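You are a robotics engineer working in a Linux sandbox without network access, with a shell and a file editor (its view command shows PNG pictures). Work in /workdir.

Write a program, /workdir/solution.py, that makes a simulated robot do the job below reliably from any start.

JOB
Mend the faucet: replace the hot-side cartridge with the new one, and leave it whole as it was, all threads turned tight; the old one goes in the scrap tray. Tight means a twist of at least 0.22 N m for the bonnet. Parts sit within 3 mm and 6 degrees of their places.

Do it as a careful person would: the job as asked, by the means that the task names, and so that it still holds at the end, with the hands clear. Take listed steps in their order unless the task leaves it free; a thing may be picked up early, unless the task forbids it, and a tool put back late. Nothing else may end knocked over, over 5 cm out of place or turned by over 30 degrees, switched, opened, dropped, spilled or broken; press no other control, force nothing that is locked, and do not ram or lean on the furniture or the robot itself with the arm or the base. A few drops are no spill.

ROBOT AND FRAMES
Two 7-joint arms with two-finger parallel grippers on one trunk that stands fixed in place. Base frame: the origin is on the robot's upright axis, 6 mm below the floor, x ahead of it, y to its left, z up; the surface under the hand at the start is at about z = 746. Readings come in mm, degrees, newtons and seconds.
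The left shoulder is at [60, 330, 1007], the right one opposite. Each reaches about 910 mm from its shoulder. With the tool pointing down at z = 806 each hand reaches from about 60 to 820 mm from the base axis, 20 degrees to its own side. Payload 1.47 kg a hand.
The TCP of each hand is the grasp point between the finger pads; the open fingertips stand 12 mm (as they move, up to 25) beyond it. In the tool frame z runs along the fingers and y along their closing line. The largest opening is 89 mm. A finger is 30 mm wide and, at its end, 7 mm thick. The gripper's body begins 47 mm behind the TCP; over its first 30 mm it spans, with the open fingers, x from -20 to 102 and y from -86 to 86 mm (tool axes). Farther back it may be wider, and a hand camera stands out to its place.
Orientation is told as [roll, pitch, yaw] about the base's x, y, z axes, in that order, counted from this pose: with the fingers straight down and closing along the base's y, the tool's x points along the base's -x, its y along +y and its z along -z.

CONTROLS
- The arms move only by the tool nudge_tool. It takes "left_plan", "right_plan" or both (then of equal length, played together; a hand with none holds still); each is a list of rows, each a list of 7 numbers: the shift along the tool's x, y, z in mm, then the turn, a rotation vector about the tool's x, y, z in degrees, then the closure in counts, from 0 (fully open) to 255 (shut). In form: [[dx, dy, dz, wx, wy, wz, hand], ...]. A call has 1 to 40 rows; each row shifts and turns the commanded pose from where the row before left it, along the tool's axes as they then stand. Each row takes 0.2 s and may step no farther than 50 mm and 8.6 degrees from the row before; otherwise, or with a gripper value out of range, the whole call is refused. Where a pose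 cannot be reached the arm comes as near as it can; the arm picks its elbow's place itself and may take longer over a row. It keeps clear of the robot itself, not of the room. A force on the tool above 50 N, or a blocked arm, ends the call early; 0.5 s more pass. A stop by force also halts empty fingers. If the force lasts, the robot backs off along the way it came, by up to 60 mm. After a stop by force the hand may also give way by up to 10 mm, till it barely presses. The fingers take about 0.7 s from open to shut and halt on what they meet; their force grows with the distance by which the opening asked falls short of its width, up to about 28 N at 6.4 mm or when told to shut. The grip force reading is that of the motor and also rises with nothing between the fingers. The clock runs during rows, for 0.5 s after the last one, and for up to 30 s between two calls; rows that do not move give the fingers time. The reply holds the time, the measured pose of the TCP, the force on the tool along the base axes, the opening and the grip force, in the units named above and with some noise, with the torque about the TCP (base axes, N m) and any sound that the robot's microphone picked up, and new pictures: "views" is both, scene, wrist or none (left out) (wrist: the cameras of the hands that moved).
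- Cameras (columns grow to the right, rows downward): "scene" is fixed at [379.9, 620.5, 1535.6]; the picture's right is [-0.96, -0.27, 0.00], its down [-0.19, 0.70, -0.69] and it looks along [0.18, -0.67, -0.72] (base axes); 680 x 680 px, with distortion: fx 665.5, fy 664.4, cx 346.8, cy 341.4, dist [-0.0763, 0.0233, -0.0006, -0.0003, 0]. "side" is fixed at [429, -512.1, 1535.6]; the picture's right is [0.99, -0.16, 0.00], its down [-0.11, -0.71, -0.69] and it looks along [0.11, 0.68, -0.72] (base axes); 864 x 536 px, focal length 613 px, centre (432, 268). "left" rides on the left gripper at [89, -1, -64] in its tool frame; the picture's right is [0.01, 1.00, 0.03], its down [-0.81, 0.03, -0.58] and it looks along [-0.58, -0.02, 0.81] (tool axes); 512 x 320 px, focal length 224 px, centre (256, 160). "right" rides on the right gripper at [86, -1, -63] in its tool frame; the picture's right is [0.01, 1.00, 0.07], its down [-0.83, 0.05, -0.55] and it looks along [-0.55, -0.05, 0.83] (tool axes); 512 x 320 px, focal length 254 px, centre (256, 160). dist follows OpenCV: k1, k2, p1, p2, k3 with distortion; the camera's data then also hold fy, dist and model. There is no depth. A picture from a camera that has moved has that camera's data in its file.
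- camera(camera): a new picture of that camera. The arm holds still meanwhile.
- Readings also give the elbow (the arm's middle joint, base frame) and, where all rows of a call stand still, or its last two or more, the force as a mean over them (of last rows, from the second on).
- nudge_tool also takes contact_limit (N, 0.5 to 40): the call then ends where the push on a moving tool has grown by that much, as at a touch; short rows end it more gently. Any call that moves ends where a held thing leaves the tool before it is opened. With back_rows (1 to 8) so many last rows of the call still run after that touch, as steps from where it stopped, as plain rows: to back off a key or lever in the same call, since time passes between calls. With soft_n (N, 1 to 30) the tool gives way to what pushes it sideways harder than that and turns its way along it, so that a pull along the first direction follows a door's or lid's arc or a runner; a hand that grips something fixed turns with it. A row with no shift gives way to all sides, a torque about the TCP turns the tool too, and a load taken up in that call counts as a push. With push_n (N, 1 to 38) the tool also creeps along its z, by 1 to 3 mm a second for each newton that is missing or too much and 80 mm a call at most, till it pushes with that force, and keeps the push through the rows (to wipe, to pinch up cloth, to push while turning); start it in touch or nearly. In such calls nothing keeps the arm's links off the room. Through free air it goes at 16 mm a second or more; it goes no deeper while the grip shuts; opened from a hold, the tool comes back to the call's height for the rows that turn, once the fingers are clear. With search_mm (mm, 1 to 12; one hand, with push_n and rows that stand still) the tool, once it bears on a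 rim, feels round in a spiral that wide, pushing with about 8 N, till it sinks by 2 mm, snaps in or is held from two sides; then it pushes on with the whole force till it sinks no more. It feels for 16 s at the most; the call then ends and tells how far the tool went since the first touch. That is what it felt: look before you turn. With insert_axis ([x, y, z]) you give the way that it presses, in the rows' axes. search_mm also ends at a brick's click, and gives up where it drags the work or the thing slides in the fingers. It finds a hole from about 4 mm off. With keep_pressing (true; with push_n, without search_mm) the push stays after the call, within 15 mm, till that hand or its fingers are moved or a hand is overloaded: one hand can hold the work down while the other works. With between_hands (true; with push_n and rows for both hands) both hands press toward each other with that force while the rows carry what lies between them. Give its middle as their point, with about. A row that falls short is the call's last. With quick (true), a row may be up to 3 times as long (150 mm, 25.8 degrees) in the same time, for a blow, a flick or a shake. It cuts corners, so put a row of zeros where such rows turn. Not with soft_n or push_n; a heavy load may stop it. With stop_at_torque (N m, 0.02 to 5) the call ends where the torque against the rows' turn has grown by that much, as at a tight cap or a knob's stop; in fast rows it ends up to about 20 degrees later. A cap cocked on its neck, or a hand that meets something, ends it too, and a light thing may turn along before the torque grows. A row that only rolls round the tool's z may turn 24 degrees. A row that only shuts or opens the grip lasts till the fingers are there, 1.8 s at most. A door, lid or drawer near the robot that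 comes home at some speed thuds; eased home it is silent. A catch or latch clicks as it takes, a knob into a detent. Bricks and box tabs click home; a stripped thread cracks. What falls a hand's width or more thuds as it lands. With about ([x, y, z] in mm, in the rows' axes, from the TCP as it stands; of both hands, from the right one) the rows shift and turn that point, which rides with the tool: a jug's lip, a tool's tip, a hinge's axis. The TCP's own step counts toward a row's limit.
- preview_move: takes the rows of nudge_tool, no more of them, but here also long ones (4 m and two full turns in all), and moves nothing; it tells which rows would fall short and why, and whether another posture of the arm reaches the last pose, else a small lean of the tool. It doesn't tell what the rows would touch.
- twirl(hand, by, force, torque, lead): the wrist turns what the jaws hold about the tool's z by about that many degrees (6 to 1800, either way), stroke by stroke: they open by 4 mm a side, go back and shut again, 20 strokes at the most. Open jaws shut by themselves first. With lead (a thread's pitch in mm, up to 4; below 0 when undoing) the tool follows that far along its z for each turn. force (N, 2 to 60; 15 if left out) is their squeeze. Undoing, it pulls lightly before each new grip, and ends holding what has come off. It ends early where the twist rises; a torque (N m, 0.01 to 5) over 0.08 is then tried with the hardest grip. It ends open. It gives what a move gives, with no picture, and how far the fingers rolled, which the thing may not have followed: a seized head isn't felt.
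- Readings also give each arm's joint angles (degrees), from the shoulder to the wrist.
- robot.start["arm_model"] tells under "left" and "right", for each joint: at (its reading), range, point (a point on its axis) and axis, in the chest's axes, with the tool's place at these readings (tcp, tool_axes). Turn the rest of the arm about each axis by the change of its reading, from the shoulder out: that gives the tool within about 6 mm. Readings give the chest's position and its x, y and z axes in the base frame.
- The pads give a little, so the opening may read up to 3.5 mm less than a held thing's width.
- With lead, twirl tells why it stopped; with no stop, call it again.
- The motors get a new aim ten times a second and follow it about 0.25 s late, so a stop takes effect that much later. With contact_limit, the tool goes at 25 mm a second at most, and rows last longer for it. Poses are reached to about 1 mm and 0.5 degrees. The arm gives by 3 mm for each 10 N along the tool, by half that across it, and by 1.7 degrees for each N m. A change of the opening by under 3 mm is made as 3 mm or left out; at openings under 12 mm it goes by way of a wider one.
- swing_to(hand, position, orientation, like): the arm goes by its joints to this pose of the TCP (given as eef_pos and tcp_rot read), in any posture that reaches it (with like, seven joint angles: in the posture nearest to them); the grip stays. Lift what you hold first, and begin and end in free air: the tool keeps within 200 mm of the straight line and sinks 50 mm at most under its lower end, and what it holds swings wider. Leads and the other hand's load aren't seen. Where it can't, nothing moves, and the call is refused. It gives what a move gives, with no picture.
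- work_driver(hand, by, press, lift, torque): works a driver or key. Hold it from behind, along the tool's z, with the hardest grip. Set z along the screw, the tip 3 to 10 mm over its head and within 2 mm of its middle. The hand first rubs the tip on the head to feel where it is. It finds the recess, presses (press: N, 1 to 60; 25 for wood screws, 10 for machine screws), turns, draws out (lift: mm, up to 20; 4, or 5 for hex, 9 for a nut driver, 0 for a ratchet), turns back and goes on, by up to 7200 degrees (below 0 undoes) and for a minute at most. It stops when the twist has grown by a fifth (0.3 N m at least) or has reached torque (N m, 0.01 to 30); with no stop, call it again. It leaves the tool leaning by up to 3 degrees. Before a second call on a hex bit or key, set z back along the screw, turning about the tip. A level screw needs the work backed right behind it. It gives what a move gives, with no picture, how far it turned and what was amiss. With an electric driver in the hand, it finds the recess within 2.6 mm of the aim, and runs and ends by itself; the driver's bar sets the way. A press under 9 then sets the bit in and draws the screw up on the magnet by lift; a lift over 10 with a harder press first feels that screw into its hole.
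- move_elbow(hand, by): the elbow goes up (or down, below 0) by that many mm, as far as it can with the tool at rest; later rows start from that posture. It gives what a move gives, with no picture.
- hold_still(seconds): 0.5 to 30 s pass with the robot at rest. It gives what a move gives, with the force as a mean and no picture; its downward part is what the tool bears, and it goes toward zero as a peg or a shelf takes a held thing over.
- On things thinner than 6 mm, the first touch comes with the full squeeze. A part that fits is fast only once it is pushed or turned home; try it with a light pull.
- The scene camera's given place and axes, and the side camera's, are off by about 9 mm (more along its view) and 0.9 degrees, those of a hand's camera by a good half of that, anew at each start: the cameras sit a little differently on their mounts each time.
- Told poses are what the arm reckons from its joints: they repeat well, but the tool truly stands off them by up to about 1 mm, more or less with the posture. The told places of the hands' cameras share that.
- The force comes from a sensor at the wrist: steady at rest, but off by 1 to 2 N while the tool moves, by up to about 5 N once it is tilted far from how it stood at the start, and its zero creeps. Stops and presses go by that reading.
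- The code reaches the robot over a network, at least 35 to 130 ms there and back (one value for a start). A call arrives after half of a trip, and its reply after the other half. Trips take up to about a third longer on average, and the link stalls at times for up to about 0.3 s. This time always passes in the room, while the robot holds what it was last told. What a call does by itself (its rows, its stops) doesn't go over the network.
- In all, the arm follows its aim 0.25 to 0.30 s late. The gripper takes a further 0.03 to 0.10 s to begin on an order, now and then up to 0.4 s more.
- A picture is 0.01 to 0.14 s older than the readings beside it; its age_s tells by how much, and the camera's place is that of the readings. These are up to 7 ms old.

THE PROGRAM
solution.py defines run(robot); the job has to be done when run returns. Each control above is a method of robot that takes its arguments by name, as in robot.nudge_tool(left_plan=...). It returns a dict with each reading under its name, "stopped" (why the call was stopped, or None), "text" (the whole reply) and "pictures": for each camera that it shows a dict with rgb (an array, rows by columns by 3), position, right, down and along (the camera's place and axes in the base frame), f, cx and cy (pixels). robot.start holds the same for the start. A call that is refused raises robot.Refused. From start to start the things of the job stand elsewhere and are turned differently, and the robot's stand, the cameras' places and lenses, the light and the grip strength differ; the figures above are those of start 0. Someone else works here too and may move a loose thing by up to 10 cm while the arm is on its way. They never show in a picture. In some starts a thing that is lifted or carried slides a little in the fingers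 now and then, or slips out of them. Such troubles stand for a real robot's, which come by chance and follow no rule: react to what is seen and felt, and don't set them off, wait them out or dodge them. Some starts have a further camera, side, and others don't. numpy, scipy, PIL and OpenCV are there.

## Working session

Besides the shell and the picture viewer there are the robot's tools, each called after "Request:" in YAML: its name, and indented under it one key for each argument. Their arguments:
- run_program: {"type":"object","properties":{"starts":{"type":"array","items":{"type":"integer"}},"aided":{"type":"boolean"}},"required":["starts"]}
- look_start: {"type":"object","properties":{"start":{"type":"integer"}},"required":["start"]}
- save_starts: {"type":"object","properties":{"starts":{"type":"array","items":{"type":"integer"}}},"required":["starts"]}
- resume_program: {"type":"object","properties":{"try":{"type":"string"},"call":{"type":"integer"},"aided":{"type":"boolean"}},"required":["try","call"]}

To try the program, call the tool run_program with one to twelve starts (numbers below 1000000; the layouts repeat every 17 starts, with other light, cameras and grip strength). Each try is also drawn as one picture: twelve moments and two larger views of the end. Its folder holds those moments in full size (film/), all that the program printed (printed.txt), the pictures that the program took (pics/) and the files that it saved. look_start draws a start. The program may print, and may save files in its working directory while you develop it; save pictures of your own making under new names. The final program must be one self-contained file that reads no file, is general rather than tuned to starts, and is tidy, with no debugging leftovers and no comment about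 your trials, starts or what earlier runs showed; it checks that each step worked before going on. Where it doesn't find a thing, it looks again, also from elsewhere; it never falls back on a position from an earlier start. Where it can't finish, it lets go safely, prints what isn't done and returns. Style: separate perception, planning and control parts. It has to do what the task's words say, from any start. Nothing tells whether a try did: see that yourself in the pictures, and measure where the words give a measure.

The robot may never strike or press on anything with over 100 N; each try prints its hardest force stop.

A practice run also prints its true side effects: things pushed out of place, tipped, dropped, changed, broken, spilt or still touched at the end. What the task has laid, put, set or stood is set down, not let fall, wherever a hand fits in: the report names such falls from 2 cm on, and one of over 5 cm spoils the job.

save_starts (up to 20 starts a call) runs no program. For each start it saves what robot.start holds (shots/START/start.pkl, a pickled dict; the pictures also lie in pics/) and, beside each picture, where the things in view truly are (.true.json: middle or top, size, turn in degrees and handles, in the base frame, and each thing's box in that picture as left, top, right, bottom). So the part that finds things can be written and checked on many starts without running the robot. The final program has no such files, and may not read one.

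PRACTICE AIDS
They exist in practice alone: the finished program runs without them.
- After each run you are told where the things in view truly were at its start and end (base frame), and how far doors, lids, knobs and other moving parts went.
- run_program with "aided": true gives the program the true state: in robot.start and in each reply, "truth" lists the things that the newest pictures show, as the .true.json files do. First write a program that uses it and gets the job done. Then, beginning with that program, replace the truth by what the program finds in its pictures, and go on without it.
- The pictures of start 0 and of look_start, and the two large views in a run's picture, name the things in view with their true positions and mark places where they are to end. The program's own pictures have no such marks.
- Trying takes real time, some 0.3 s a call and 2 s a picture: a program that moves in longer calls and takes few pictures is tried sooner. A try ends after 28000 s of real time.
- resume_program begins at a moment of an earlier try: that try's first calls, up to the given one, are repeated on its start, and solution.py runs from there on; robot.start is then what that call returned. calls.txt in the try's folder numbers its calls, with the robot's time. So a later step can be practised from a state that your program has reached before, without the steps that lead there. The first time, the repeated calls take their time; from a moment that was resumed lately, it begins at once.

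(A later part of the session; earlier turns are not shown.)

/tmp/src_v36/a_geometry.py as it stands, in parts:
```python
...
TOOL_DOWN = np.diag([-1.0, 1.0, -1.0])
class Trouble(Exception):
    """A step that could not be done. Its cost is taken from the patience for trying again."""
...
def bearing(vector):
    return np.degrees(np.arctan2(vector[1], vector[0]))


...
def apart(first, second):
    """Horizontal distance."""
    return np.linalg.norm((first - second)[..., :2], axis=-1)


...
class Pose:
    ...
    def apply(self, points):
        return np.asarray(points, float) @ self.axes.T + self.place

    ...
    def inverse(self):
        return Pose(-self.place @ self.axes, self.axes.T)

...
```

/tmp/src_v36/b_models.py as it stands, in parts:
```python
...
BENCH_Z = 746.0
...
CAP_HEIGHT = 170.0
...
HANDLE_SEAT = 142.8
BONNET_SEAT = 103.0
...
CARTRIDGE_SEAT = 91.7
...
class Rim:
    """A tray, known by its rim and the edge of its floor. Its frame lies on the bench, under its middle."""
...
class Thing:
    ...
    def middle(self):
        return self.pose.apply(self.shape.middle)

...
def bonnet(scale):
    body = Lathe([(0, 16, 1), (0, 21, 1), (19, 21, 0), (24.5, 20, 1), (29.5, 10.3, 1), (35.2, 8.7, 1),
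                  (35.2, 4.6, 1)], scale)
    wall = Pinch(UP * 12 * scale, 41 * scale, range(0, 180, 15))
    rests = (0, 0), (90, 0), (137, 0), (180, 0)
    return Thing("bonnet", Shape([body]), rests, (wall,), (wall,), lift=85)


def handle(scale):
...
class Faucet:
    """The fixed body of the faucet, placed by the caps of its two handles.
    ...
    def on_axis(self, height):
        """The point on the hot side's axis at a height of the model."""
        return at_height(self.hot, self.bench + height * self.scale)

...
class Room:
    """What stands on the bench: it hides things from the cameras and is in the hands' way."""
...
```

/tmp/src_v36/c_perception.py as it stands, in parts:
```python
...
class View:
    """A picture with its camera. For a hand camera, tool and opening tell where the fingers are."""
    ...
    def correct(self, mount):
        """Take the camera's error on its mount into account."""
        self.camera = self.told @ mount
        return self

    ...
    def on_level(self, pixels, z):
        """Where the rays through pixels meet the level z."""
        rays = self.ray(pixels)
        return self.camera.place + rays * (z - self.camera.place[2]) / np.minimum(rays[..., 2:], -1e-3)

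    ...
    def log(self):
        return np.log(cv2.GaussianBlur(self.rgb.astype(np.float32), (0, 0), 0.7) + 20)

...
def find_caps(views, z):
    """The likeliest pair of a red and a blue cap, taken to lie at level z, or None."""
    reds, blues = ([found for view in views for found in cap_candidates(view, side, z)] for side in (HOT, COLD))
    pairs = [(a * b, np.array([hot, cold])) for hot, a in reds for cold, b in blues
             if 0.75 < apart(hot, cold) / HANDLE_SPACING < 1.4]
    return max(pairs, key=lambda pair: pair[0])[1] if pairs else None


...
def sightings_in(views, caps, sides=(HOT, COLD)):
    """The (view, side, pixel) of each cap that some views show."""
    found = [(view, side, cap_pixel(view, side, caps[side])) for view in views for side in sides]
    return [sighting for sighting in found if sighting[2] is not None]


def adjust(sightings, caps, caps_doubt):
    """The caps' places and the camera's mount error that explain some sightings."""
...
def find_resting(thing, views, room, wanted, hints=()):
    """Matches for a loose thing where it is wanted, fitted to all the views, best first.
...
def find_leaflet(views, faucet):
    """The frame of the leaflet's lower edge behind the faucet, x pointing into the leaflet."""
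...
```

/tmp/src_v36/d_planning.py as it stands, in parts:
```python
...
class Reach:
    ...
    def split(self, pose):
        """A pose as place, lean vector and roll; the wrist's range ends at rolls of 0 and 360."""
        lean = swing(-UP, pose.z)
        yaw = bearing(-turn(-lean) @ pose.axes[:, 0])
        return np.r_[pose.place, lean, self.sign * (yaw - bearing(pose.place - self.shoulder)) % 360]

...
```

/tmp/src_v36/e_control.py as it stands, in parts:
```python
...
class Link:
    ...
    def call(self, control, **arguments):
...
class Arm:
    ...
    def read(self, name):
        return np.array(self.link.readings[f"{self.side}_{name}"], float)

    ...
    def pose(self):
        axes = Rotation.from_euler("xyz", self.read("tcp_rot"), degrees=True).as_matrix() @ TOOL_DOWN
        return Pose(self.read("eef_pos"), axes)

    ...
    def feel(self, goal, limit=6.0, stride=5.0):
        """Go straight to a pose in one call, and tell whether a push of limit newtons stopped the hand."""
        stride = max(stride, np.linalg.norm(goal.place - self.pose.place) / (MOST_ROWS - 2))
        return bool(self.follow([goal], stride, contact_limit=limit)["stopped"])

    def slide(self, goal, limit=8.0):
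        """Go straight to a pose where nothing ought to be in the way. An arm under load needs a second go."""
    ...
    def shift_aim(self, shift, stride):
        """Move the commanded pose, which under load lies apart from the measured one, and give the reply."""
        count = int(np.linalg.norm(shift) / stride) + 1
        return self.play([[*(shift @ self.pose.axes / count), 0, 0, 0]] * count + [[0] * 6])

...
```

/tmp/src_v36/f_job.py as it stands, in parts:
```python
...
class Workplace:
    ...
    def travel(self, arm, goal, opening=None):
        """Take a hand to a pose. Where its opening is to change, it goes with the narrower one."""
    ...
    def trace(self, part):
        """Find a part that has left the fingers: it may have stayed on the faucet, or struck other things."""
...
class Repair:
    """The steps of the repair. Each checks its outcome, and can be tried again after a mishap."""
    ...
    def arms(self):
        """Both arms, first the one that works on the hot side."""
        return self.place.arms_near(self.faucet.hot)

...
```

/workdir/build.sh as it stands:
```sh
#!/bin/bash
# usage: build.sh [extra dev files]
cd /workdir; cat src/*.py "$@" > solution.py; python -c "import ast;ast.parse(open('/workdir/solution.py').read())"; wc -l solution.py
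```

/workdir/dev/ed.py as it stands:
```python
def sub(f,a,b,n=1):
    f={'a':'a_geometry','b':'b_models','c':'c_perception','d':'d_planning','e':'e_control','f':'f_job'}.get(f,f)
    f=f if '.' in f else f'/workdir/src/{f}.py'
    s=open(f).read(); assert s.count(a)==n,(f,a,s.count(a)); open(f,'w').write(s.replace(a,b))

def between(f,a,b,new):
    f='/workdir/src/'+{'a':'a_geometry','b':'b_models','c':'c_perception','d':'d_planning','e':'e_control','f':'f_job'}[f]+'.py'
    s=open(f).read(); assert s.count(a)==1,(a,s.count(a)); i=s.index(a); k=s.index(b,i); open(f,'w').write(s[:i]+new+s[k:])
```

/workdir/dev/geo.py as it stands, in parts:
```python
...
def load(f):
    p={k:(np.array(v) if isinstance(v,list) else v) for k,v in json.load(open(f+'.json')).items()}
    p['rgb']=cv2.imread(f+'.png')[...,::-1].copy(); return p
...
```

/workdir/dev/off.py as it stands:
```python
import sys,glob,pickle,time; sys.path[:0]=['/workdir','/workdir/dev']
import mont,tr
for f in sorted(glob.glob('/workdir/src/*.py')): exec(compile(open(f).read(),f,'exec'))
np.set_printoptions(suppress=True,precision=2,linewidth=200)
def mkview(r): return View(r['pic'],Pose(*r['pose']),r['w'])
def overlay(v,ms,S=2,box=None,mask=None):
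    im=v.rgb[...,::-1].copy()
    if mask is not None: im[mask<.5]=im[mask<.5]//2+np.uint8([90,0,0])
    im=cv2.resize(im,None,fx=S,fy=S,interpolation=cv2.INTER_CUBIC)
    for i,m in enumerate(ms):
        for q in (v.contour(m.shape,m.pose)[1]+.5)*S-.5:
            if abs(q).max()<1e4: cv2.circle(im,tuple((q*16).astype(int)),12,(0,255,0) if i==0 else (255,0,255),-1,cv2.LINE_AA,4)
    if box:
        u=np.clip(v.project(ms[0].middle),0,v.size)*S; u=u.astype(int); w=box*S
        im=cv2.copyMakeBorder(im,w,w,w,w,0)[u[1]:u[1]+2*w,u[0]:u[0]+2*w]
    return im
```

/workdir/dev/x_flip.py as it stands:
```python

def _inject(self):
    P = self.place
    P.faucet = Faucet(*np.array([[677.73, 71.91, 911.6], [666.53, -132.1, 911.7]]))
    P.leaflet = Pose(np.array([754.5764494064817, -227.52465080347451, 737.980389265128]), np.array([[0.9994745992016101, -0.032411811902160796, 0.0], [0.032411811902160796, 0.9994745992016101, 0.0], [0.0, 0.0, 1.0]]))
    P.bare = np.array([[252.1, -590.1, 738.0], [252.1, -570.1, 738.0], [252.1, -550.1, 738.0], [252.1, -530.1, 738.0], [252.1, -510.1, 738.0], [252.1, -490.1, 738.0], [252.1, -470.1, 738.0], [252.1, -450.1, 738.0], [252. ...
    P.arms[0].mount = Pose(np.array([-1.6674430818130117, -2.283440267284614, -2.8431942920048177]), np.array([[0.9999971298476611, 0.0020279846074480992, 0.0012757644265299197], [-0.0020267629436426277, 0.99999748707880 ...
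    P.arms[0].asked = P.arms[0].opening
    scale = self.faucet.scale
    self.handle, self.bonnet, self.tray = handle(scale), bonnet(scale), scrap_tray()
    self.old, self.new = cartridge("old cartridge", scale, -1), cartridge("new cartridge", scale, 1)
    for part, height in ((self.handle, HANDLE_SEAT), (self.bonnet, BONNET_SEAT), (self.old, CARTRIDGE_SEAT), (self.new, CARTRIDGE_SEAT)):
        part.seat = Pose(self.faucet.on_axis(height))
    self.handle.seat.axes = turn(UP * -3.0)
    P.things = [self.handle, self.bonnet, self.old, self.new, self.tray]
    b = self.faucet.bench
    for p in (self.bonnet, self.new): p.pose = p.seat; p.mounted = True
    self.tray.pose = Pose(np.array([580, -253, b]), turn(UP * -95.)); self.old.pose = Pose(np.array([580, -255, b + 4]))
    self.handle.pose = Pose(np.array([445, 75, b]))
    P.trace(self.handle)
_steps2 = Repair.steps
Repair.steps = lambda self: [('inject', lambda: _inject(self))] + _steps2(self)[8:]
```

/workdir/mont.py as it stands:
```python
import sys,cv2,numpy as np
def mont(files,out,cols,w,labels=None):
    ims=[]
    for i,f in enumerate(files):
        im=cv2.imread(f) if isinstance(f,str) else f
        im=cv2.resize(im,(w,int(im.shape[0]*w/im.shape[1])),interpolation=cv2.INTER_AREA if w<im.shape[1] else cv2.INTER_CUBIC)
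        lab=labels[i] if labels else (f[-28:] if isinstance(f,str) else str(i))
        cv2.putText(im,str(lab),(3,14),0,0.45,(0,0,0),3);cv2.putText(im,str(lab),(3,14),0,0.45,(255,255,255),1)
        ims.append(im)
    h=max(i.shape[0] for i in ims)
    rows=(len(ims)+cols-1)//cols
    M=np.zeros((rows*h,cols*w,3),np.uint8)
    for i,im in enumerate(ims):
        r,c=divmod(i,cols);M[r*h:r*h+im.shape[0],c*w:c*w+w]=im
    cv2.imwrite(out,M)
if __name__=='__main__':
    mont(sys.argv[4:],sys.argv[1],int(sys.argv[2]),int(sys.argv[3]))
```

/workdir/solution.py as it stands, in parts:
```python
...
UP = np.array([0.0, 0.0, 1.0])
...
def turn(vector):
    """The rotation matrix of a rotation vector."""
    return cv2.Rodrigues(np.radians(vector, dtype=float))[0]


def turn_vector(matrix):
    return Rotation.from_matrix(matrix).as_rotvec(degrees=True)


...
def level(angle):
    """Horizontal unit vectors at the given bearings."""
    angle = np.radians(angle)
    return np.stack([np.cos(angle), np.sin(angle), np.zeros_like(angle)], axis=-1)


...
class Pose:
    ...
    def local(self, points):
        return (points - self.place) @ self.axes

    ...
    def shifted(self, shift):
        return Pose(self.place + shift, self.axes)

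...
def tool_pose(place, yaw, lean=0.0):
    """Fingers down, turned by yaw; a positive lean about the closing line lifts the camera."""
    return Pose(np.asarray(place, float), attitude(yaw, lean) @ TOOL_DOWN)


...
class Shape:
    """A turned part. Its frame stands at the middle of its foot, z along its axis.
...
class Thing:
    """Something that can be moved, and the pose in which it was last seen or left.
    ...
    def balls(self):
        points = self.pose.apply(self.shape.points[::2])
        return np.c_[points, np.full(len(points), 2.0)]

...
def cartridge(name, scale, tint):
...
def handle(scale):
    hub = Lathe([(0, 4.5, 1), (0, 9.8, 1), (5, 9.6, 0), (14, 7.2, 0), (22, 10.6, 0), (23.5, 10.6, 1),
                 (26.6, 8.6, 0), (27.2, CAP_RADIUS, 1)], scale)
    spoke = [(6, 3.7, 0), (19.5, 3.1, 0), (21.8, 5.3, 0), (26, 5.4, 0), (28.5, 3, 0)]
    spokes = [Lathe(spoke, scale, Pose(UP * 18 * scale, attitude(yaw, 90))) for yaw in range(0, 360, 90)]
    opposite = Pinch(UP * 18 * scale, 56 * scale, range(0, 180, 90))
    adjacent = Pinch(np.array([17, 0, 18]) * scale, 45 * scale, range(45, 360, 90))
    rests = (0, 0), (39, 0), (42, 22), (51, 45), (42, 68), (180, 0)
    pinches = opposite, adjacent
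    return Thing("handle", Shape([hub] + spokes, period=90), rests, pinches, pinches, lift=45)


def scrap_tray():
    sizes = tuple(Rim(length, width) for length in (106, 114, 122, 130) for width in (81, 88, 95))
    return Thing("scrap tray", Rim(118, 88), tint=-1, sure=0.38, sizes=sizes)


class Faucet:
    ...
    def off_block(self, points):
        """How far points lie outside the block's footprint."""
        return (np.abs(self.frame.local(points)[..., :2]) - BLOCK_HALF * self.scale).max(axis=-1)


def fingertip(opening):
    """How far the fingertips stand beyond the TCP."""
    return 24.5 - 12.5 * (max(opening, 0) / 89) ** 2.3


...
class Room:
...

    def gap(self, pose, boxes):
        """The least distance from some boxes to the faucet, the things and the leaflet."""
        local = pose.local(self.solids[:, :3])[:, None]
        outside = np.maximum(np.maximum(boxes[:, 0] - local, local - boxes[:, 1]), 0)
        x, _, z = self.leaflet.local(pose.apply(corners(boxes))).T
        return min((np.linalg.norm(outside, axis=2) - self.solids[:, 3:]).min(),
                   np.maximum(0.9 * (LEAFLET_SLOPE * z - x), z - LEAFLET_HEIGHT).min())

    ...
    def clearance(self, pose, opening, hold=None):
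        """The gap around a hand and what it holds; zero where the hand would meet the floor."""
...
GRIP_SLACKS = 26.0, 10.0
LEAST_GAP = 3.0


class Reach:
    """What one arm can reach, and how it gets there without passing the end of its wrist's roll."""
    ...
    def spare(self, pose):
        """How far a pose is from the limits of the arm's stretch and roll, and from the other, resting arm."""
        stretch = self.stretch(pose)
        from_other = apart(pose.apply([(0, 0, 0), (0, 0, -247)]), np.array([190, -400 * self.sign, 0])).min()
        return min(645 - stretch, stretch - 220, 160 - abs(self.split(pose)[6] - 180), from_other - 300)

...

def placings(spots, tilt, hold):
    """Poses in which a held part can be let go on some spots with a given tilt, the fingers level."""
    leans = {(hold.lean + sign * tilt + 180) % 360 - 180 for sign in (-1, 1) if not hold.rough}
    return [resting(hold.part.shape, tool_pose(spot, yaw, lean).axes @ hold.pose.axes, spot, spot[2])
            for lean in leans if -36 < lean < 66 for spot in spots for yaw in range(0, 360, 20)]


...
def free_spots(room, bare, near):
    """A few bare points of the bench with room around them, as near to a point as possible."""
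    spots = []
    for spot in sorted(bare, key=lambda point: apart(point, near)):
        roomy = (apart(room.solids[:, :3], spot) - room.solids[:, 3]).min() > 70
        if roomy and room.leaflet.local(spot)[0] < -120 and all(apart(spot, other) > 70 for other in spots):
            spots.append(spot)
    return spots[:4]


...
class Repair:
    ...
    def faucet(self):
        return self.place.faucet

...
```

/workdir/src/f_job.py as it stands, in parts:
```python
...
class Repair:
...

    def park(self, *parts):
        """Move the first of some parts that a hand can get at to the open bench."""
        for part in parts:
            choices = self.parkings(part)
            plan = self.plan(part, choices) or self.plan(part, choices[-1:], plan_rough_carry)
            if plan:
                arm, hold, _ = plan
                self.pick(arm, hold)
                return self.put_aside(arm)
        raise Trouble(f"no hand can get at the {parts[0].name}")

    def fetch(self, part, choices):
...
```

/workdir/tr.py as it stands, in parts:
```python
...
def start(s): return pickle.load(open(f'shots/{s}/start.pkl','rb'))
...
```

```bash
cd /workdir && cat > dev/sheet2.py <<'E'
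import sys,glob,json,numpy as np,cv2
d=sys.argv[1]; a,b=int(sys.argv[2]),int(sys.argv[3]); zmax=float(sys.argv[4]); tiles=[]
for f in sorted(glob.glob(f'runs/{d}/pics/*_[lr]*.png'),key=lambda f:int(f.split('/')[-1].split('_')[0])):
    n=int(f.split('/')[-1].split('_')[0]); j=json.load(open(f[:-3]+'json'))
    p=j.get('position') or j.get('position_mm')
    if not a<=n<=b or p[2]>zmax: continue
    im=np.ascontiguousarray(cv2.imread(f)[80:,126:386]); im=cv2.resize(im,(140,129),interpolation=cv2.INTER_AREA); cv2.putText(im,str(n),(2,12),0,0.45,(255,0,0),1); tiles.append(im)
print(len(tiles))
while len(tiles)%10: tiles.append(tiles[0]*0)
cv2.imwrite(sys.argv[5],np.vstack([np.hstack(tiles[i:i+10]) for i in range(0,len(tiles),10)]))
E
python dev/sheet2.py 063_start2026 80 2000 960 my/m3.png; grep -n "hold_still\|twirl" runs/063_start2026/calls.txt | cut -d: -f2 | tr '\n' ';'
```

```text
92
72 281.3 s twirl;78 319.6 s twirl;155 484.6 s hold_still;212 659.0 s hold_still;253 796.0 s hold_still;348 1150.7 s twirl;350 1178.2 s twirl;365 1207.4 s hold_still;407 1337.6 s hold_still;512 1877.3 s hold_still;534 1960.0 s hold_still;
```

View /workdir/my/m3.png

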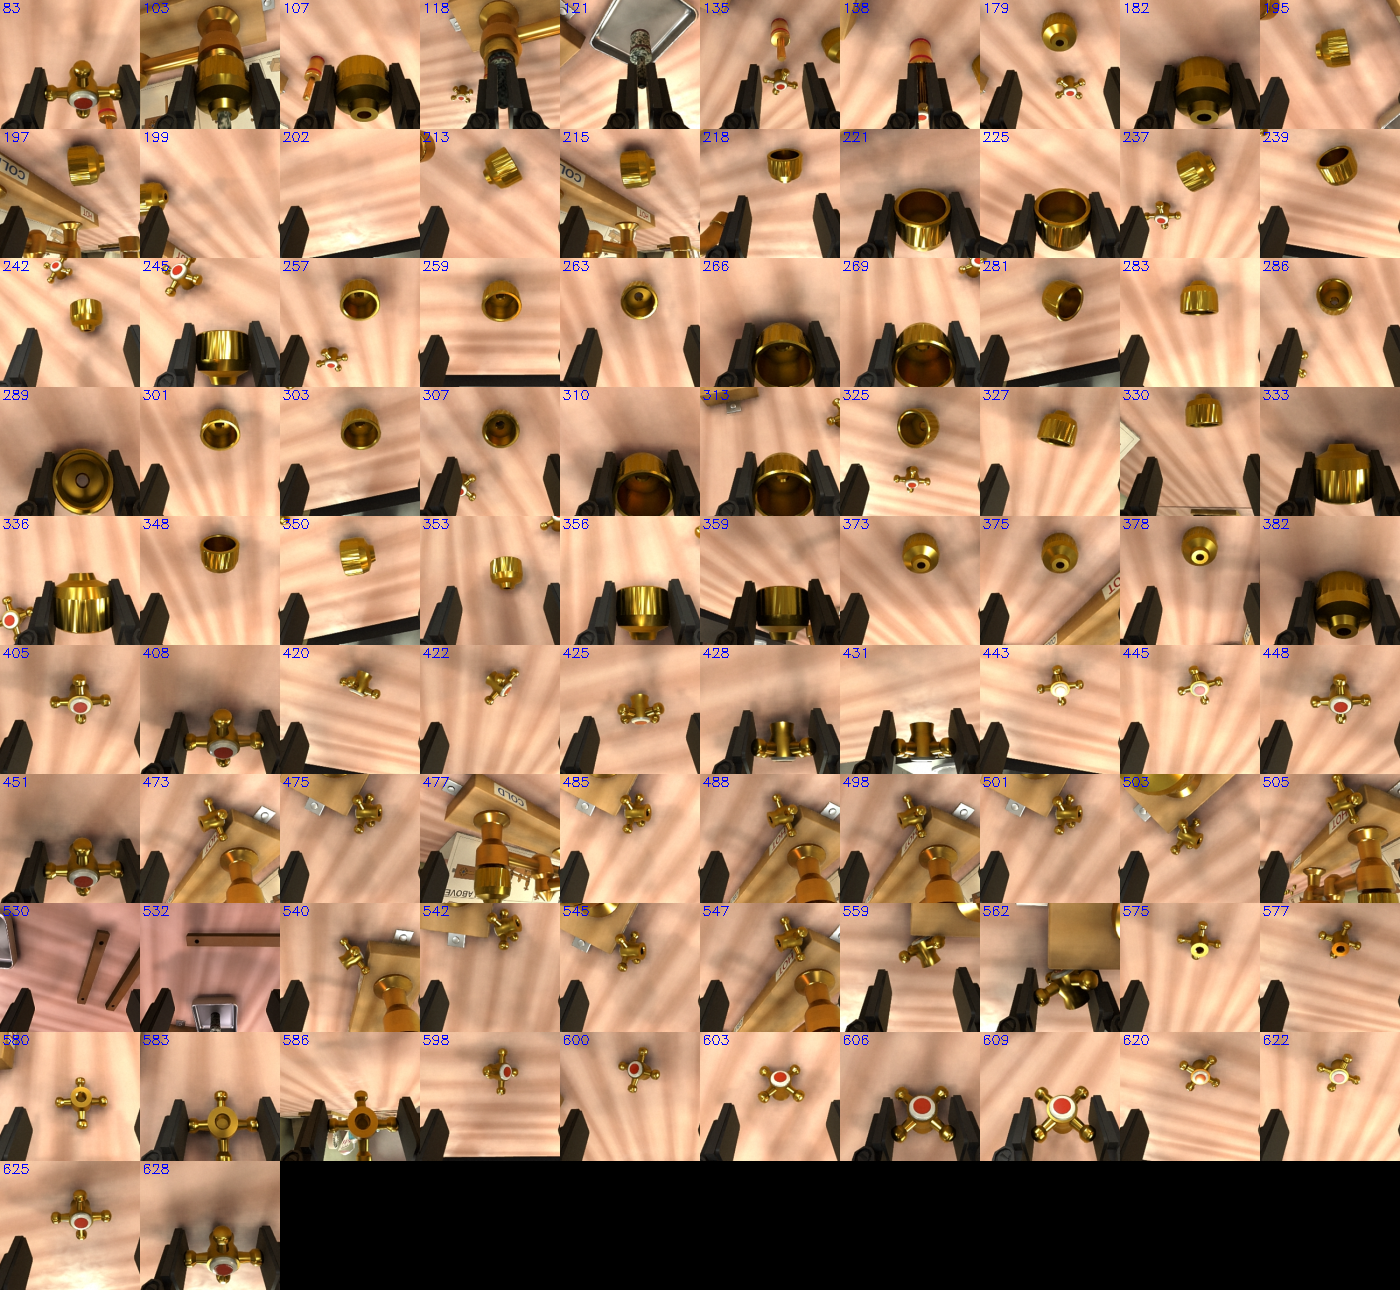

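```bash
cd /workdir && cut -c1-260 dev/d2002.py | head -30; echo ---; cut -c1-240 dev/x_resume.py; echo ---; cut -c1-240 dev/x_rel.py
```

```text
exec(open('/workdir/dev/off.py').read())
import json,os
from PIL import Image
st=pickle.load(open('shots/2002/start.pkl','rb'))
def campose(j): return Pose(np.array(j['position'],float),np.array([j[k] for k in('right','down','along')],float).T)
INT={}
for s in('left','right'):
    tool=Pose(np.array(st[f'{s}_eef_pos'],float),Rotation.from_euler('xyz',st[f'{s}_tcp_rot'],degrees=True).as_matrix()@TOOL_DOWN)
    INT[s]=campose(st['pictures'][s]).inverse()@tool
MOUNT={}
def V(n):
    f=glob.glob(f'runs/057_start2002/pics/{n:03d}_*.json')[0]; s=f.split('_')[-1][:-5]
    j=json.load(open(f)); j['rgb']=np.array(Image.open(f[:-4]+'png').convert('RGB'))
    v=View(j,campose(j)@INT[s],88.8); v.side=s; v.n=n
    return v.correct(MOUNT[s]) if s in MOUNT else v
NS=sorted({int(os.path.basename(f).split('_')[0]) for f in glob.glob('runs/057_start2002/pics/*.json')})
caps=find_caps([V(8),V(11)],BENCH_Z+CAP_HEIGHT)
vs=[V(n) for n in NS if 8<=n<=35]
for _ in range(2): caps,m,miss=adjust(sightings_in(vs,caps),caps,30)
MOUNT['left']=m; F=Faucet(*caps); LF=find_leaflet(vs[2:6],F)
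vr=[v for v in (V(n) for n in NS if 130<=n<=200) if v.side=='right']
MOUNT['right']=adjust(sightings_in(vr,caps),caps,0.3)[1]
old=cartridge('old',F.scale,-1); tray=scrap_tray()
t=find_resting(tray,[V(52),V(54)],Room(F,LF,[]),lambda p:apart(p,np.array([580,-212,0]))<35)[0]; tray.shape,tray.pose=t.shape,t.pose
room=Room(F,LF,[tray])
M=lambda m: f'{m.middle.round(0)} t{m.pose.tilt:.0f} h{bearing(m.pose.z):.0f} s{m.score:.2f}'
---

def run(robot):
    np.set_printoptions(suppress=True, precision=1)
    link = Link(robot); arm = Arm(link, 'left'); arm.asked = 44
    c = tool_pose([703.7, 164.2, 943], 88.8)
    def tilt():
        return [(t['centre'],t['tilt'],t['yaw']) for t in link.call('camera', camera='left')['truth'] if t['name'] == 'hot cross handle'][0]
    arm.feel(c.shifted([1,0,0])); arm.feel(c.shifted([1,0,-28]), 4, 2); print(tilt())
    arm.set_opening(84)
    arm.slide(arm.pose.shifted(UP * 45)); arm.set_opening(0); arm.slide(c.shifted(UP * 38))
    arm.feel(c.shifted(-UP * 5), 3, stride=1.5)
    def show(): print(round(arm.pose.place[2]-951.6,1), arm.read('force').round(0), link.heard.split(), end=' | ')
    for i in range(30):
        F = arm.read('force')
        if F[2] > 45: break
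        arm.shift_aim(at_height(np.clip(c.place - arm.pose.place + F / 2.5, -2, 2), -2.5)); show()
    print(tilt())
    for a in (2, -4, 4, -4, 2):
        if 'snap' in link.heard: break
        arm.play([[0,0,0,0,0,a],[0]*6]); show(); print(tilt())
    for a in ((3,0),(-6,0),(3,3),(0,-6),(0,3)):
        if 'snap' in link.heard: break
        arm.play([[*a,0,0,0,0],[0]*6]); show(); print(tilt())
---
np.set_printoptions(suppress=True, precision=1, linewidth=220)
def run(robot):
    link = Link(robot); link.call('hold_still', seconds=0.5); arm = Arm(link, 'left'); arm.asked = -5
    def t(tag):
        r = link.call('hold_still', seconds=0.5)
        print(tag, [(x['centre'], x['tilt']) for x in r.get('truth', []) if x['name'] == 'new cartridge'], r['left_eef_pos'], r['left_tcp_rot'][:2], r['left_force'], link.heard[:10]); link.heard = ''
    ax = arm.upright_at(arm.pose.place).axes
    def at(z): return Pose(np.array([676.5, 46.4, z]), ax)
    def again():
        arm.feel(at(arm.pose.place[2]), 40); t('centred')
        arm.feel(at(938), 40); arm.feel(at(933), 40); arm.feel(at(900), 4, stride=2); t('touch')
    arm.play([[0]*6]*15, push_n=35, soft_n=2); t('soft')
    again()
    arm.play([[0]*6]*15, push_n=35); t('push')
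    again()
    arm.feel(at(885), 35, stride=1.2); t('feel')
    again()
```

Request:
save_starts:
  starts: [2025,2026]

```text
shots/2025: start.pkl, pics/000_scene.true.json, pics/000_right.true.json, pics/000_left.true.json, pics/000_side.true.json
shots/2026: start.pkl, pics/000_scene.true.json, pics/000_right.true.json, pics/000_left.true.json, pics/000_side.true.json
```

```bash
cd /workdir && cat > dev/load.py <<'E'
import os; os.environ['OMP_NUM_THREADS']=os.environ['OPENBLAS_NUM_THREADS']='1'
exec(open('/workdir/dev/off.py').read())
import json
from PIL import Image
st=pickle.load(open(f'shots/{RUN.split("start")[1]}/start.pkl','rb'))
def campose(j): return Pose(np.array(j['position'],float),np.array([j[k] for k in('right','down','along')],float).T)
INT={}
for s in('left','right'):
    tool=Pose(np.array(st[f'{s}_eef_pos'],float),Rotation.from_euler('xyz',st[f'{s}_tcp_rot'],degrees=True).as_matrix()@TOOL_DOWN)
    INT[s]=campose(st['pictures'][s]).inverse()@tool
MOUNT={}
def V(n):
    f=glob.glob(f'runs/{RUN}/pics/{n:03d}_*.json')[0]; s=f.split('_')[-1][:-5]
    j=json.load(open(f)); j['rgb']=np.array(Image.open(f[:-4]+'png').convert('RGB'))
    v=View(j,campose(j)@INT[s],88.8); v.side=s; v.n=n
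    return v.correct(MOUNT[s]) if s in MOUNT else v
NS=sorted({int(os.path.basename(f).split('_')[0]) for f in glob.glob(f'runs/{RUN}/pics/*.json')})
caps=find_caps([V(n) for n in NS[1:3]],BENCH_Z+CAP_HEIGHT)
vs=[V(n) for n in NS[1:11]]
for _ in range(2): caps,m,miss=adjust(sightings_in(vs,caps),caps,30)
MOUNT['left']=m; F=Faucet(*caps); LF=find_leaflet(vs[2:6],F)
M=lambda m: f'{m.middle.round(0)} t{m.pose.tilt:.0f} h{bearing(m.pose.z):.0f} sp{(180-bearing(m.pose.axes[2]))%90:.0f} s{m.score:.2f}'
E
cat > dev/d2026.py <<'E'
RUN='063_start2026'; exec(open('/workdir/dev/load.py').read())
print(F.caps.ravel(),F.bench,F.scale)
h=handle(F.scale); b=bonnet(F.scale); b.pose=Pose(F.on_axis(BONNET_SEAT)); room=Room(F,LF,[b])
spot=V(473).on_level(np.array([126+(408-280)*260/140-140*0,80+(820-774)*240/129]),F.bench+25) if 0 else None
for pair in ((473,475),(485,488),(498,501),(503,505),(540,542),(545,547)):
    vs=[V(n) for n in pair]
    c=F.frame.apply([-62,150,0])
    for props in ((),((75,45),(100,45),(125,45),(90,0),(120,0),(150,0),(150,45))):
        h.props=props; t=time.time()
        r=find_resting(h,vs,room,lambda p:apart(p,c)<45,[Pose(c)])
        print(pair,len(props),M(r[0]),'%.0fs'%(time.time()-t))
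E
python dev/d2026.py
```

```text
Traceback (most recent call last):
  File "/workdir/dev/d2026.py", line 1, in <module>
    RUN='063_start2026'; exec(open('/workdir/dev/load.py').read())
                         ~~~~^^^^^^^^^^^^^^^^^^^^^^^^^^^^^^^^^^^^^
  File "<string>", line 20, in <module>
  File "/workdir/src/c_perception.py", line 206, in sightings_in
    found = [(view, side, cap_pixel(view, side, caps[side])) for view in views for side in sides]
                                                ~~~~^^^^^^
TypeError: 'NoneType' object is not subscriptable
```

```bash
cd /workdir && python - <<'E'
s=open('dev/load.py').read()
s=s.replace("caps=find_caps([V(n) for n in NS[1:3]],BENCH_Z+CAP_HEIGHT)\nvs=[V(n) for n in NS[1:11]]",
"k=1\nwhile (caps:=find_caps([V(n) for n in NS[k:k+2]],BENCH_Z+CAP_HEIGHT)) is None: k+=2\nvs=[v for n in NS[k:k+10] if (v:=V(n)).side=='left']")
open('dev/load.py','w').write(s)
E
python dev/d2026.py
```

```text
[634.88 160.18 908.21 634.02 -46.08 908.09] 732.8231868461448 1.0313156222419937
(473, 475) 0 [571. 206. 749.] t39 h-31 sp27 s0.17 13s
(473, 475) 7 [569. 203. 756.] t118 h32 sp46 s0.49 22s
(485, 488) 0 [576. 208. 752.] t62 h-149 sp45 s0.33 14s
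(485, 488) 7 [569. 204. 757.] t118 h32 sp46 s0.48 23s
(498, 501) 0 [566. 208. 751.] t47 h-60 sp62 s0.22 13s
(498, 501) 7 [568. 203. 757.] t118 h31 sp46 s0.45 22s
(503, 505) 0 [573. 206. 750.] t42 h7 sp16 s0.17 12s
(503, 505) 7 [569. 204. 757.] t118 h31 sp44 s0.44 20s
(540, 542) 0 [575. 209. 751.] t40 h170 sp64 s0.18 12s
(540, 542) 7 [568. 204. 756.] t118 h31 sp45 s0.50 19s
(545, 547) 0 [576. 208. 752.] t62 h-149 sp44 s0.34 13s
(545, 547) 7 [569. 204. 757.] t117 h32 sp46 s0.47 20s
```

```bash
cd /workdir && cp solution.py /tmp/solution_v36.py && python - <<'E'
exec(open('dev/ed.py').read())
sub('b','''    pinches = opposite, adjacent
    return Thing("handle", Shape([hub] + spokes, period=90), rests, pinches, pinches, lift=45)''',
'''    props = (70, 45), (100, 45), (122, 45), (148, 45), (148, 0)
    pinches = opposite, adjacent
    return Thing("handle", Shape([hub] + spokes, period=90), rests, pinches, pinches, lift=45, props=props)''')
sub('d','''LEAST_GAP = 3.0
''','''LEAST_GAP = 3.0
DRAG_LENGTH = 45.0
''')
sub('d','''def placings(spots, tilt, hold):''','''def drags(room, part):
    """Ways to draw a part toward the open with the shut fingertips on its top: merit, the tool's pose, the stroke.

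    The fingertips' long edge runs along the stroke; the farther back it reaches, the farther a round part rolls.
    """
    outline = part.pose.apply(part.shape.points)
    top = outline[outline[:, 2] > outline[:, 2].max() - 0.5].mean(axis=0)
    gains = {heading: room.space_at(part.middle + DRAG_LENGTH * level(heading)) - room.space_at(part.middle)
             for heading in room.faucet.yaw + np.arange(0, 360, 30)}
    headings = [heading for heading in gains if gains[heading] > 5]
    for heading, sign, lean, cant, back in product(headings, (1, -1), (0, 8, 16), range(-50, 51, 10), (22, 14, 7)):
        axes = tool_pose(top, heading + 90 - 90 * sign, sign * lean).axes @ turn([cant, 0, 0])
        edge = [sign * (15 - back), 7 * np.sign(cant), fingertip(0)]
        merit = gains[heading] + back - lean / 2 - abs(cant) / 10
        yield merit, Pose(top - axes @ edge, axes), DRAG_LENGTH * level(heading)


def plan_drag(room, reach, part):
    """The tool's poses above a part, on its top and at the end of the best drag that is clear, or None."""
    for _, touching, stroke in sorted(drags(room, part), key=itemgetter(0), reverse=True):
        above = touching.shifted(UP * 10)
        passes = [pose.shifted(share * stroke) for share in np.linspace(0, 1, 5) for pose in (touching, above)]
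        if all(reach.spare(pose) > 0 and room.clearance(pose, 0) > LEAST_GAP for pose in passes):
            return above, touching, stroke
    return None


def placings(spots, tilt, hold):''')
sub('d','''        roomy = (apart(room.solids[:, :3], spot) - room.solids[:, 3]).min() > 70
        if roomy and room.leaflet.local(spot)[0] < -120 and all(apart(spot, other) > 70 for other in spots):''',
'''        is_roomy = room.space_at(spot) > 70 and room.leaflet.local(spot)[0] < -120
        if is_roomy and all(apart(spot, other) > 70 for other in spots):''')
sub('b','''    def gap(self, pose, boxes):''','''    def space_at(self, point):
        """How far a point is, seen from above, from the faucet, the things and the leaflet; below 0 on the block."""
        from_balls = (apart(self.balls[:, :3], point) - self.balls[:, 3]).min()
        return min(from_balls, self.faucet.off_block(point), -self.leaflet.local(point)[0])

    def gap(self, pose, boxes):''')
E
cat > dev/d2025.py <<'E'
RUN='063_start2025'; exec(open('/workdir/dev/load.py').read())
old=cartridge('old',F.scale,-1); tray=scrap_tray()
t=find_resting(tray,[V(117),V(119)],Room(F,LF,[]),lambda p:apart(p,np.array([551,-214,0]))<35)[0]; tray.shape,tray.pose=t.shape,t.pose
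room=Room(F,LF,[tray]); c=np.array([597,-49,742.])
m=find_resting(old,[V(113),V(115)],room,lambda p:apart(p,c)<35,[Pose(c)])[0]; old.pose=m.pose; print(M(m),F.frame.local(m.middle),F.off_block(m.middle))
P=lambda p:(p.place.round(2).tolist(),turn_vector(p.axes).round(3).tolist())
open('dev/s2025.txt','w').write(repr(dict(caps=F.caps.round(2).tolist(),leaflet=P(LF),mount=P(MOUNT['left']),tray=P(tray.pose),size=(2*tray.shape.half).tolist(),old=P(old.pose))))
for h in range(0,360,30): print(h,round(room.space_at(old.middle+45*level(F.yaw+h))-room.space_at(old.middle)),end='; ')
for s in('left','right'):
    t=time.time(); p=plan_drag(room,Reach(s),old); print(s,p and (p[1].place,Rotation.from_matrix(p[1].axes@TOOL_DOWN).as_euler('xyz',degrees=True),p[2],room.clearance(p[1],0)),time.time()-t)
E
python dev/d2025.py; cat dev/s2025.txt
```

```text
[598. -47. 743.] t90 h93 sp90 s0.42 [-55.42 -47.23  10.36] 13.258911293425271
0 -45; 30 -39; 60 -23; 90 -20; 120 -15; 150 1; 180 24; 210 39; 240 23; 270 0; 300 -23; 330 -39; left (array([584.19, -61.12, 774.86]), array([ 20.  , -16.  ,  -1.88]), array([-44.98,   1.48,   0.  ]), np.float64(5.6004878483952165)) 0.2133500576019287
right (array([587.62, -73.7 , 772.43]), array([50.  , -8.  , -1.88]), array([-44.98,   1.48,   0.  ]), np.float64(5.111708534362055)) 0.21995210647583008
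{'caps': [[658.46, 93.72, 895.01], [652.18, -97.81, 895.12]], 'leaflet': ([792.09, -112.95, 732.18], [0.0, 0.0, -0.379]), 'mount': ([1.35, 0.04, -5.3], [-0.928, 0.174, -0.186]), 'tray': ([550.77, -215.92, 732.01], [-0.0, 0.0, 105.654]), 'size': [114.0, 88.0], 'old': ([599.83, -79.5, 742.53], [-71.178, 68.043, 71.178])}
```

```bash
cd /workdir && python - <<'E'
exec(open('dev/ed.py').read())
sub('f','''    def park(self, *parts):
        """Move the first of some parts that a hand can get at to the open bench."""
''','''    def drag(self, part):
        """Draw a loose part a little way out of a corner, and see where it has gone."""
        for arm in () if part.mounted else self.arms:
            plan = plan_drag(self.place.room(part), arm.reach, part)
            if plan:
                above, touching, stroke = plan
                self.place.travel(arm, above, 0)
                arm.feel(touching.shifted(-UP * 5), 3, stride=1.5)
                arm.feel(arm.pose.shifted(stroke), 15)
                arm.slide(above.shifted(stroke), 40)
                return self.place.trace(part)
        raise Trouble(f"no hand can get at the {part.name}")

    def park(self, *parts):
        """Move the first of some parts that a hand can grip to the open bench; failing that, drag the very first."""
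''')
sub('f','''        raise Trouble(f"no hand can get at the {parts[0].name}")
''','''        self.drag(parts[0])
''')
open('dev/x_2025.py','w').write('''

def _inject(self):
    S = %s
    Q = lambda p: Pose(np.array(p[0]), turn(p[1]))
    P = self.place
    self.link.call('hold_still', seconds=0.5)
    P.faucet = Faucet(*np.array(S['caps'])); P.leaflet = Q(S['leaflet']); b = self.faucet.bench
    P.bare = np.array([[x, y, b] for x in range(400, 620, 20) for y in range(-100, 500, 20)])
    P.arms[0].mount = Q(S['mount']); P.arms[0].asked = P.arms[0].opening
    scale = self.faucet.scale
    self.handle, self.bonnet, self.tray = handle(scale), bonnet(scale), scrap_tray()
    self.old, self.new = cartridge("old cartridge", scale, -1), cartridge("new cartridge", scale, 1)
    for part, height in ((self.handle, HANDLE_SEAT), (self.bonnet, BONNET_SEAT), (self.old, CARTRIDGE_SEAT), (self.new, CARTRIDGE_SEAT)):
        part.seat = Pose(self.faucet.on_axis(height))
    self.handle.seat.axes = turn(UP * -2.0)
    P.things = [self.handle, self.bonnet, self.old, self.new, self.tray]
    self.handle.pose = Pose(np.array([555, 216, b]), turn(UP * 10.0)); self.bonnet.pose = Pose(np.array([457, 239, b])); self.new.pose = Pose(np.array([724, -32, b]))
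    self.tray.shape = Rim(*S['size']); self.tray.pose = Q(S['tray']); self.old.pose = Q(S['old'])
_steps2 = Repair.steps
Repair.steps = lambda self: [('inject', lambda: _inject(self))] + _steps2(self)[5:6]
''' % open('dev/s2025.txt').read())
E
./build.sh dev/harness.py dev/x_2025.py
```

```text
2073 solution.py
```

Request:
resume_program:
  try: "063_start2025"
  call: 95
  aided: true

```text
start 2025: the program ran to its end; ended at 1845 s after 449 calls; force stops 0; side effects: none; picture: runs/065_start2025/film.png
truly, at the start (base frame, mm): new cartridge middle [724.0, -32.0, 763.0], turned -143.0 degrees; bonnet middle [658.0, 94.0, 848.0], turned 126.0 degrees; hot cross handle middle [658.0, 94.0, 881.0], turned -92.0 degrees; bonnet middle [652.0, -98.0, 847.0], turned -92.0 degrees; cold cross handle middle [652.0, -98.0, 881.0], turned -92.0 degrees; scrap dish top [548.0, -210.0, 735.0], turned -73.0 degrees; scrap tray middle [548.0, -210.0, 742.0], turned -73.0 degrees; dark slat middle [580.0, -475.0, 739.0], turned 174.0 degrees
truly, at the end (base frame, mm): new cartridge middle [724.0, -32.0, 763.0], turned -143.0 degrees; cold-side cartridge middle [652.0, -98.0, 851.0], turned -92.0 degrees; bonnet middle [457.0, 239.0, 748.0], turned 38.0 degrees; hot cross handle middle [555.0, 216.0, 745.0], turned -80.0 degrees; bonnet middle [652.0, -98.0, 847.0], turned -92.0 degrees; cold cross handle middle [652.0, -98.0, 881.0], turned -92.0 degrees; hot-side cartridge middle [599.0, -51.0, 742.0], turned -179.0 degrees; scrap dish top [551.0, -214.0, 735.0], turned -75.0 degrees
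TROUBLE no grip suits the old cartridge | TROUBLE no grip suits the old cartridge | TROUBLE no grip suits the old cartridge | TROUBLE no grip suits the old cartridge | TROUBLE no grip suits the old cartridge | Stopped, because no grip suits the old cartridge. Not done: put the ol | END real 1112 s cpu 348
```

```bash
cd /workdir && grep -v " pic \|plan_carry\|plan_rough" runs/065_start2025/log.txt | sed -n 8,26p | cut -c1-210; grep -o "'hot-s', [^)]*" runs/065_start2025/log.txt | cut -c10- | tr '\n' ';' | cut -c1-700
```

```text
   * refine [ 550.2 -216.   753.7] tilt0 yaw106 s0.66 d[ 0.1  0.1 -0.1] 0.0s
   * refine [ 550.4 -216.   753.7] tilt0 yaw106 s0.65 d[ 0.3  0.1 -0.1] 0.0s
   * confirm scrap tray True [ 550.2 -216.   753.7] tilt0 yaw106 s0.66 2.8s
   * refine [599.3 -47.7 742.5] tilt90 yaw-129 s0.39 d[ 0.1 -0.   0. ] 0.0s
   * refine [599.3 -47.7 742.5] tilt90 yaw-129 s0.40 d[ 0.1 -0.   0. ] 0.0s
   * confirm old cartridge True [599.3 -47.7 742.5] tilt90 yaw-129 s0.40 0.2s
#7 t434 drag>travel>set_opening left_p=1 [ 463.8 -183.8  877.9] [  0.1 -20.  -20.1] F [ 0.2  0.3 -0.1] Mz -0.01 w 0.0 j34,-118
#8 t437 drag>travel>sweep left_p=12 [585.8 -62.3 784.5] [ 19.8 -15.8  -1.8] F [-0.2  0.1 -0.3] Mz -0.02 w 0.0 j20,-112
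#9 t439 park>drag>feel left_p=11 contac=3 [585.5 -62.  774.3] [ 20.1 -16.3  -1.9] F [-0.2  0.1  0.5] Mz -0.02 w 0.0 j20,-111 TOUCH 10 
      T ('hot-s', [597, -49, 741], -176, 90)
#10 t442 park>drag>feel left_p=11 contac=15 [539.9 -60.8 774.6] [ 20.1 -16.3  -2. ] F [-0.1  0.8  0. ] Mz -0.03 w 0.0 j21,-105
      T ('hot-s', [597, -49, 742], -176, 90)
#11 t443 drag>slide>feel left_p=4 contac=40 [540.9 -60.  784.6] [ 19.8 -15.8  -1.9] F [-0.2  0.1 -0.3] Mz -0.02 w 0.0 j21,-106
#12 t447 views_from>travel>sweep left_p=16 [536.6 -99.7 940.1] [-0.2 -0.2 40.3] F [ 0.   0.1 -0.1] Mz 0.01 w 0.0 j27,-88
#13 t449 views_from>travel>set_opening left_p=1 [ 535.9 -100.2  940. ] [-0.2 -0.2 40.3] F [-0.2  0.1  0. ] Mz 0.01 w 88.9 j27,-88
#15 t456 views_from>travel>sweep left_p=31 [613.7  32.1 939.2] [   0.     0.2 -100.3] F [-0.2  0.3  0. ] Mz 0.01 w 88.9 j-11,104
   * find_resting old cartridge [598.4 -48.4 742.5] tilt90 yaw98 s0.34 b0.14 | [600.6 -84.9 742.5] tilt90 yaw93 s0.26 b0.36 | [ 645.  -163.3  742.5] tilt90 yaw-176 s0.22 b0.16 4.2s
#17 t468 views_from>travel>sweep left_p=35 [ 555.  -124.1  862.7] [  0.2 -19.9  60.2] F [-0.2  0.4  0.1] Mz -0.02 w 88.9 j14,-62
#19 t470 views_from>travel>sweep left_p=6 [ 530.7 -104.2  862.8] [  0.2 -19.8  39.7] F [-0.2  0.4  0.1] Mz -0.01 w 88.9 j18,-74
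[597, -49, 742], -176, 90;[597, -49, 741], -176, 90;[597, -49, 742], -176, 90;[597, -49, 741], -176, 90;[597, -49, 742], -176, 90;[597, -49, 741], -176, 90;[597, -49, 742], -176, 90;[597, -49, 741], -176, 90;[597, -49, 742], -176, 90;[597, -49, 741], -176, 90;[597, -49, 742], -176, 90;[597, -49, 741], -176, 90;[597, -49, 742], -176, 90;[597, -49, 741], -176, 90;[597, -49, 742], -176, 90;[597, -49, 741], -176, 90;[597, -49, 742], -176, 90;[598, -49, 741], -177, 90;[597, -49, 742], -177, 90;[598, -49, 741], -177, 90;[597, -49, 742], -177, 90;[598, -49, 741], -177, 90;[598, -49, 742], -177, 90;[598, -49, 741], -177, 90;[598, -49, 742], -177, 90;[598, -50, 741], -177, 90;[598, -50, 742], -177, 9
```

```bash
cd /workdir && python - <<'E'
exec(open('dev/ed.py').read())
sub('f','''                arm.feel(arm.pose.shifted(stroke), 15)
''','''                arm.shift_aim(-UP * 3, 1.5)
                arm.feel(arm.pose.shifted(stroke), 20)
''')
open('dev/x_2025.py','a').write('PATIENCE = 2\n')
E
./build.sh dev/harness.py dev/x_2025.py
cat > dev/dl.sh <<'E'
d=$(ls -d runs/* | tail -1); echo $d
grep "drag>\|  T \|plan_\|TROUBLE" $d/log.txt | grep -v "travel\|None" | sed 's/Mz.*j[-0-9]*,[-0-9]*//; s/left_p=[0-9]*//; s/  */ /g' | cut -c1-130 | sed -n "${1:-2},${2:-40}p"
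E
```

```text
2075 solution.py
```

Request:
resume_program:
  try: "063_start2025"
  call: 95
  aided: true

```text
start 2025: the program ran to its end; ended at 497 s after 28 calls; force stops 0; side effects: none; picture: runs/066_start2025/film.png
truly, at the start (base frame, mm): new cartridge middle [724.0, -32.0, 763.0], turned -143.0 degrees; bonnet middle [658.0, 94.0, 848.0], turned 126.0 degrees; hot cross handle middle [658.0, 94.0, 881.0], turned -92.0 degrees; bonnet middle [652.0, -98.0, 847.0], turned -92.0 degrees; cold cross handle middle [652.0, -98.0, 881.0], turned -92.0 degrees; scrap dish top [548.0, -210.0, 735.0], turned -73.0 degrees; scrap tray middle [548.0, -210.0, 742.0], turned -73.0 degrees; dark slat middle [580.0, -475.0, 739.0], turned 174.0 degrees
truly, at the end (base frame, mm): new cartridge middle [724.0, -32.0, 763.0], turned -143.0 degrees; bonnet middle [457.0, 239.0, 748.0], turned 38.0 degrees; hot cross handle middle [555.0, 216.0, 745.0], turned -80.0 degrees; bonnet middle [652.0, -98.0, 847.0], turned -92.0 degrees; cold cross handle middle [652.0, -98.0, 881.0], turned -92.0 degrees; hot-side cartridge middle [587.0, -42.0, 742.0], turned 174.0 degrees; scrap dish top [551.0, -214.0, 735.0], turned -75.0 degrees
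TROUBLE something is in the way of the left hand | Stopped, because something is in the way of the left hand. Not done: p | END real 71 s cpu 20
```

```bash
cd /workdir && bash dev/dl.sh 3 34
```

```text
runs/066_start2025
 T ('hot-s', [597, -49, 741], -176, 90)
#10 t441 park>drag>shift_aim [584.9 -61.9 774.2] [ 19.9 -16. -1.8] F [-2.3 2.3 5.2] 
#11 t444 park>drag>feel contac=20 [539.7 -60.6 771.2] [ 19.8 -15.9 -1.8] F [-0.1 0.5 -0.2] 
 T ('hot-s', [586, -47, 742], -176, 90)
#12 t445 drag>slide>feel contac=40 [540.5 -59.8 785.3] [ 19.8 -15.9 -1.8] F [-0.7 0.3 -0.3] 
 T ('hot-s', [587, -42, 742], 174, 90)
TROUBLE something is in the way of the left hand
```

```bash
cd /workdir && grep -v " pic \|refine" runs/066_start2025/log.txt | sed 's/Mz.*w/w/; s/left_p=[0-9]*//; s/  */ /g' | tail -32 | grep -v views_from | cut -c1-170
```

```text
 * confirm scrap tray True [ 549.1 -212.4 754. ] tilt0 yaw106 s0.70 3.1s
 * confirm old cartridge True [599.2 -48.1 742.5] tilt90 yaw-129 s0.39 0.2s
 * plan_rough_carry None 1.5s
 * plan_rough_carry None 1.5s
#7 t434 drag>travel>set_opening [ 464.6 -184.8 877.5] [ 0.1 -19.9 -20. ] F [ 0.1 0.2 -0.1] w 0.0 j33,-118
#8 t437 drag>travel>sweep [585.4 -61. 785.2] [ 20.2 -16.3 -1.9] F [-0.1 0.4 -0.1] w 0.0 j20,-111
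#9 t440 park>drag>feel contac=3 [584.9 -61.9 774.3] [ 19.8 -15.9 -1.8] F [-0.1 0.4 0.4] w 0.0 j20,-111 TOUCH 11 
 T ('hot-s', [597, -49, 741], -176, 90)
#10 t441 park>drag>shift_aim [584.9 -61.9 774.2] [ 19.9 -16. -1.8] F [-2.3 2.3 5.2] w 0.0 j20,-111
#11 t444 park>drag>feel contac=20 [539.7 -60.6 771.2] [ 19.8 -15.9 -1.8] F [-0.1 0.5 -0.2] w 0.0 j21,-105
 T ('hot-s', [586, -47, 742], -176, 90)
#12 t445 drag>slide>feel contac=40 [540.5 -59.8 785.3] [ 19.8 -15.9 -1.8] F [-0.7 0.3 -0.3] w 0.0 j21,-106
 * find_resting old cartridge [587. -45.4 742.5] tilt90 yaw97 s0.37 b0.16 | [594.3 -81.2 742.6] tilt90 yaw105 s0.26 b0.35 | [ 642.8 -163.3 742.5] tilt90 yaw-175 s0.23 b0.
 * find_resting old cartridge [578.7 -65.8 751.6] tilt120 yaw-133 s0.38 b0.20 | [615.8 -54.8 742.5] tilt90 yaw8 s0.18 b0.39 3.0s
#22 t480 reach_for>travel>set_opening [ 520. -101.8 863.3] [ 0.2 -19.9 39.9] F [-0.4 0.2 0. ] w 30.4 j19,-72
#23 t482 reach_for>travel>sweep [568. -80.6 812.6] [ 1.6 -16.1 49. ] F [-0.2 0.2 0. ] w 30.4 j16,-71
 * confirm old cartridge True [579.6 -65. 749.6] tilt125 yaw-132 s0.49 0.1s
#25 t486 reach_for>slide>feel contac=5 [575.9 -74.6 772.5] [ 1.4 -12.7 50.5] F [-0.4 0.7 -0.5] w 30.4 j17,-71 TOUCH 12 
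 T ('hot-s', [587, -42, 742], 174, 90)
TROUBLE something is in the way of the left hand
Stopped, because something is in the way of the left hand. Not done: put the old cartridge in the tray.
#26 t490 give_up>recover>feel contac=40 [570. -87. 862.8] [ 1.3 -12.7 50.5] F [-0.4 0.3 -0.1] w 30.4 j19,-74
#27 t496 attempt>rest_arms>sweep [ 319.7 470.6 1107.2] [ -0.1 0. 118.2] F [-0.1 -0.7 -0.1] w 30.4 j-9,-83
#28 t497 attempt>rest_arms>unwind positi=[319.7, 470.6, 1107.2] orient=[-0.1, 0.0, 118.2] like=[0, 0, 0, 110, 0, 90, -90.230844806319] [ 319.9 470.3 1107. ] [ -0.1 -0.1 1
END real 71 s cpu 20
```

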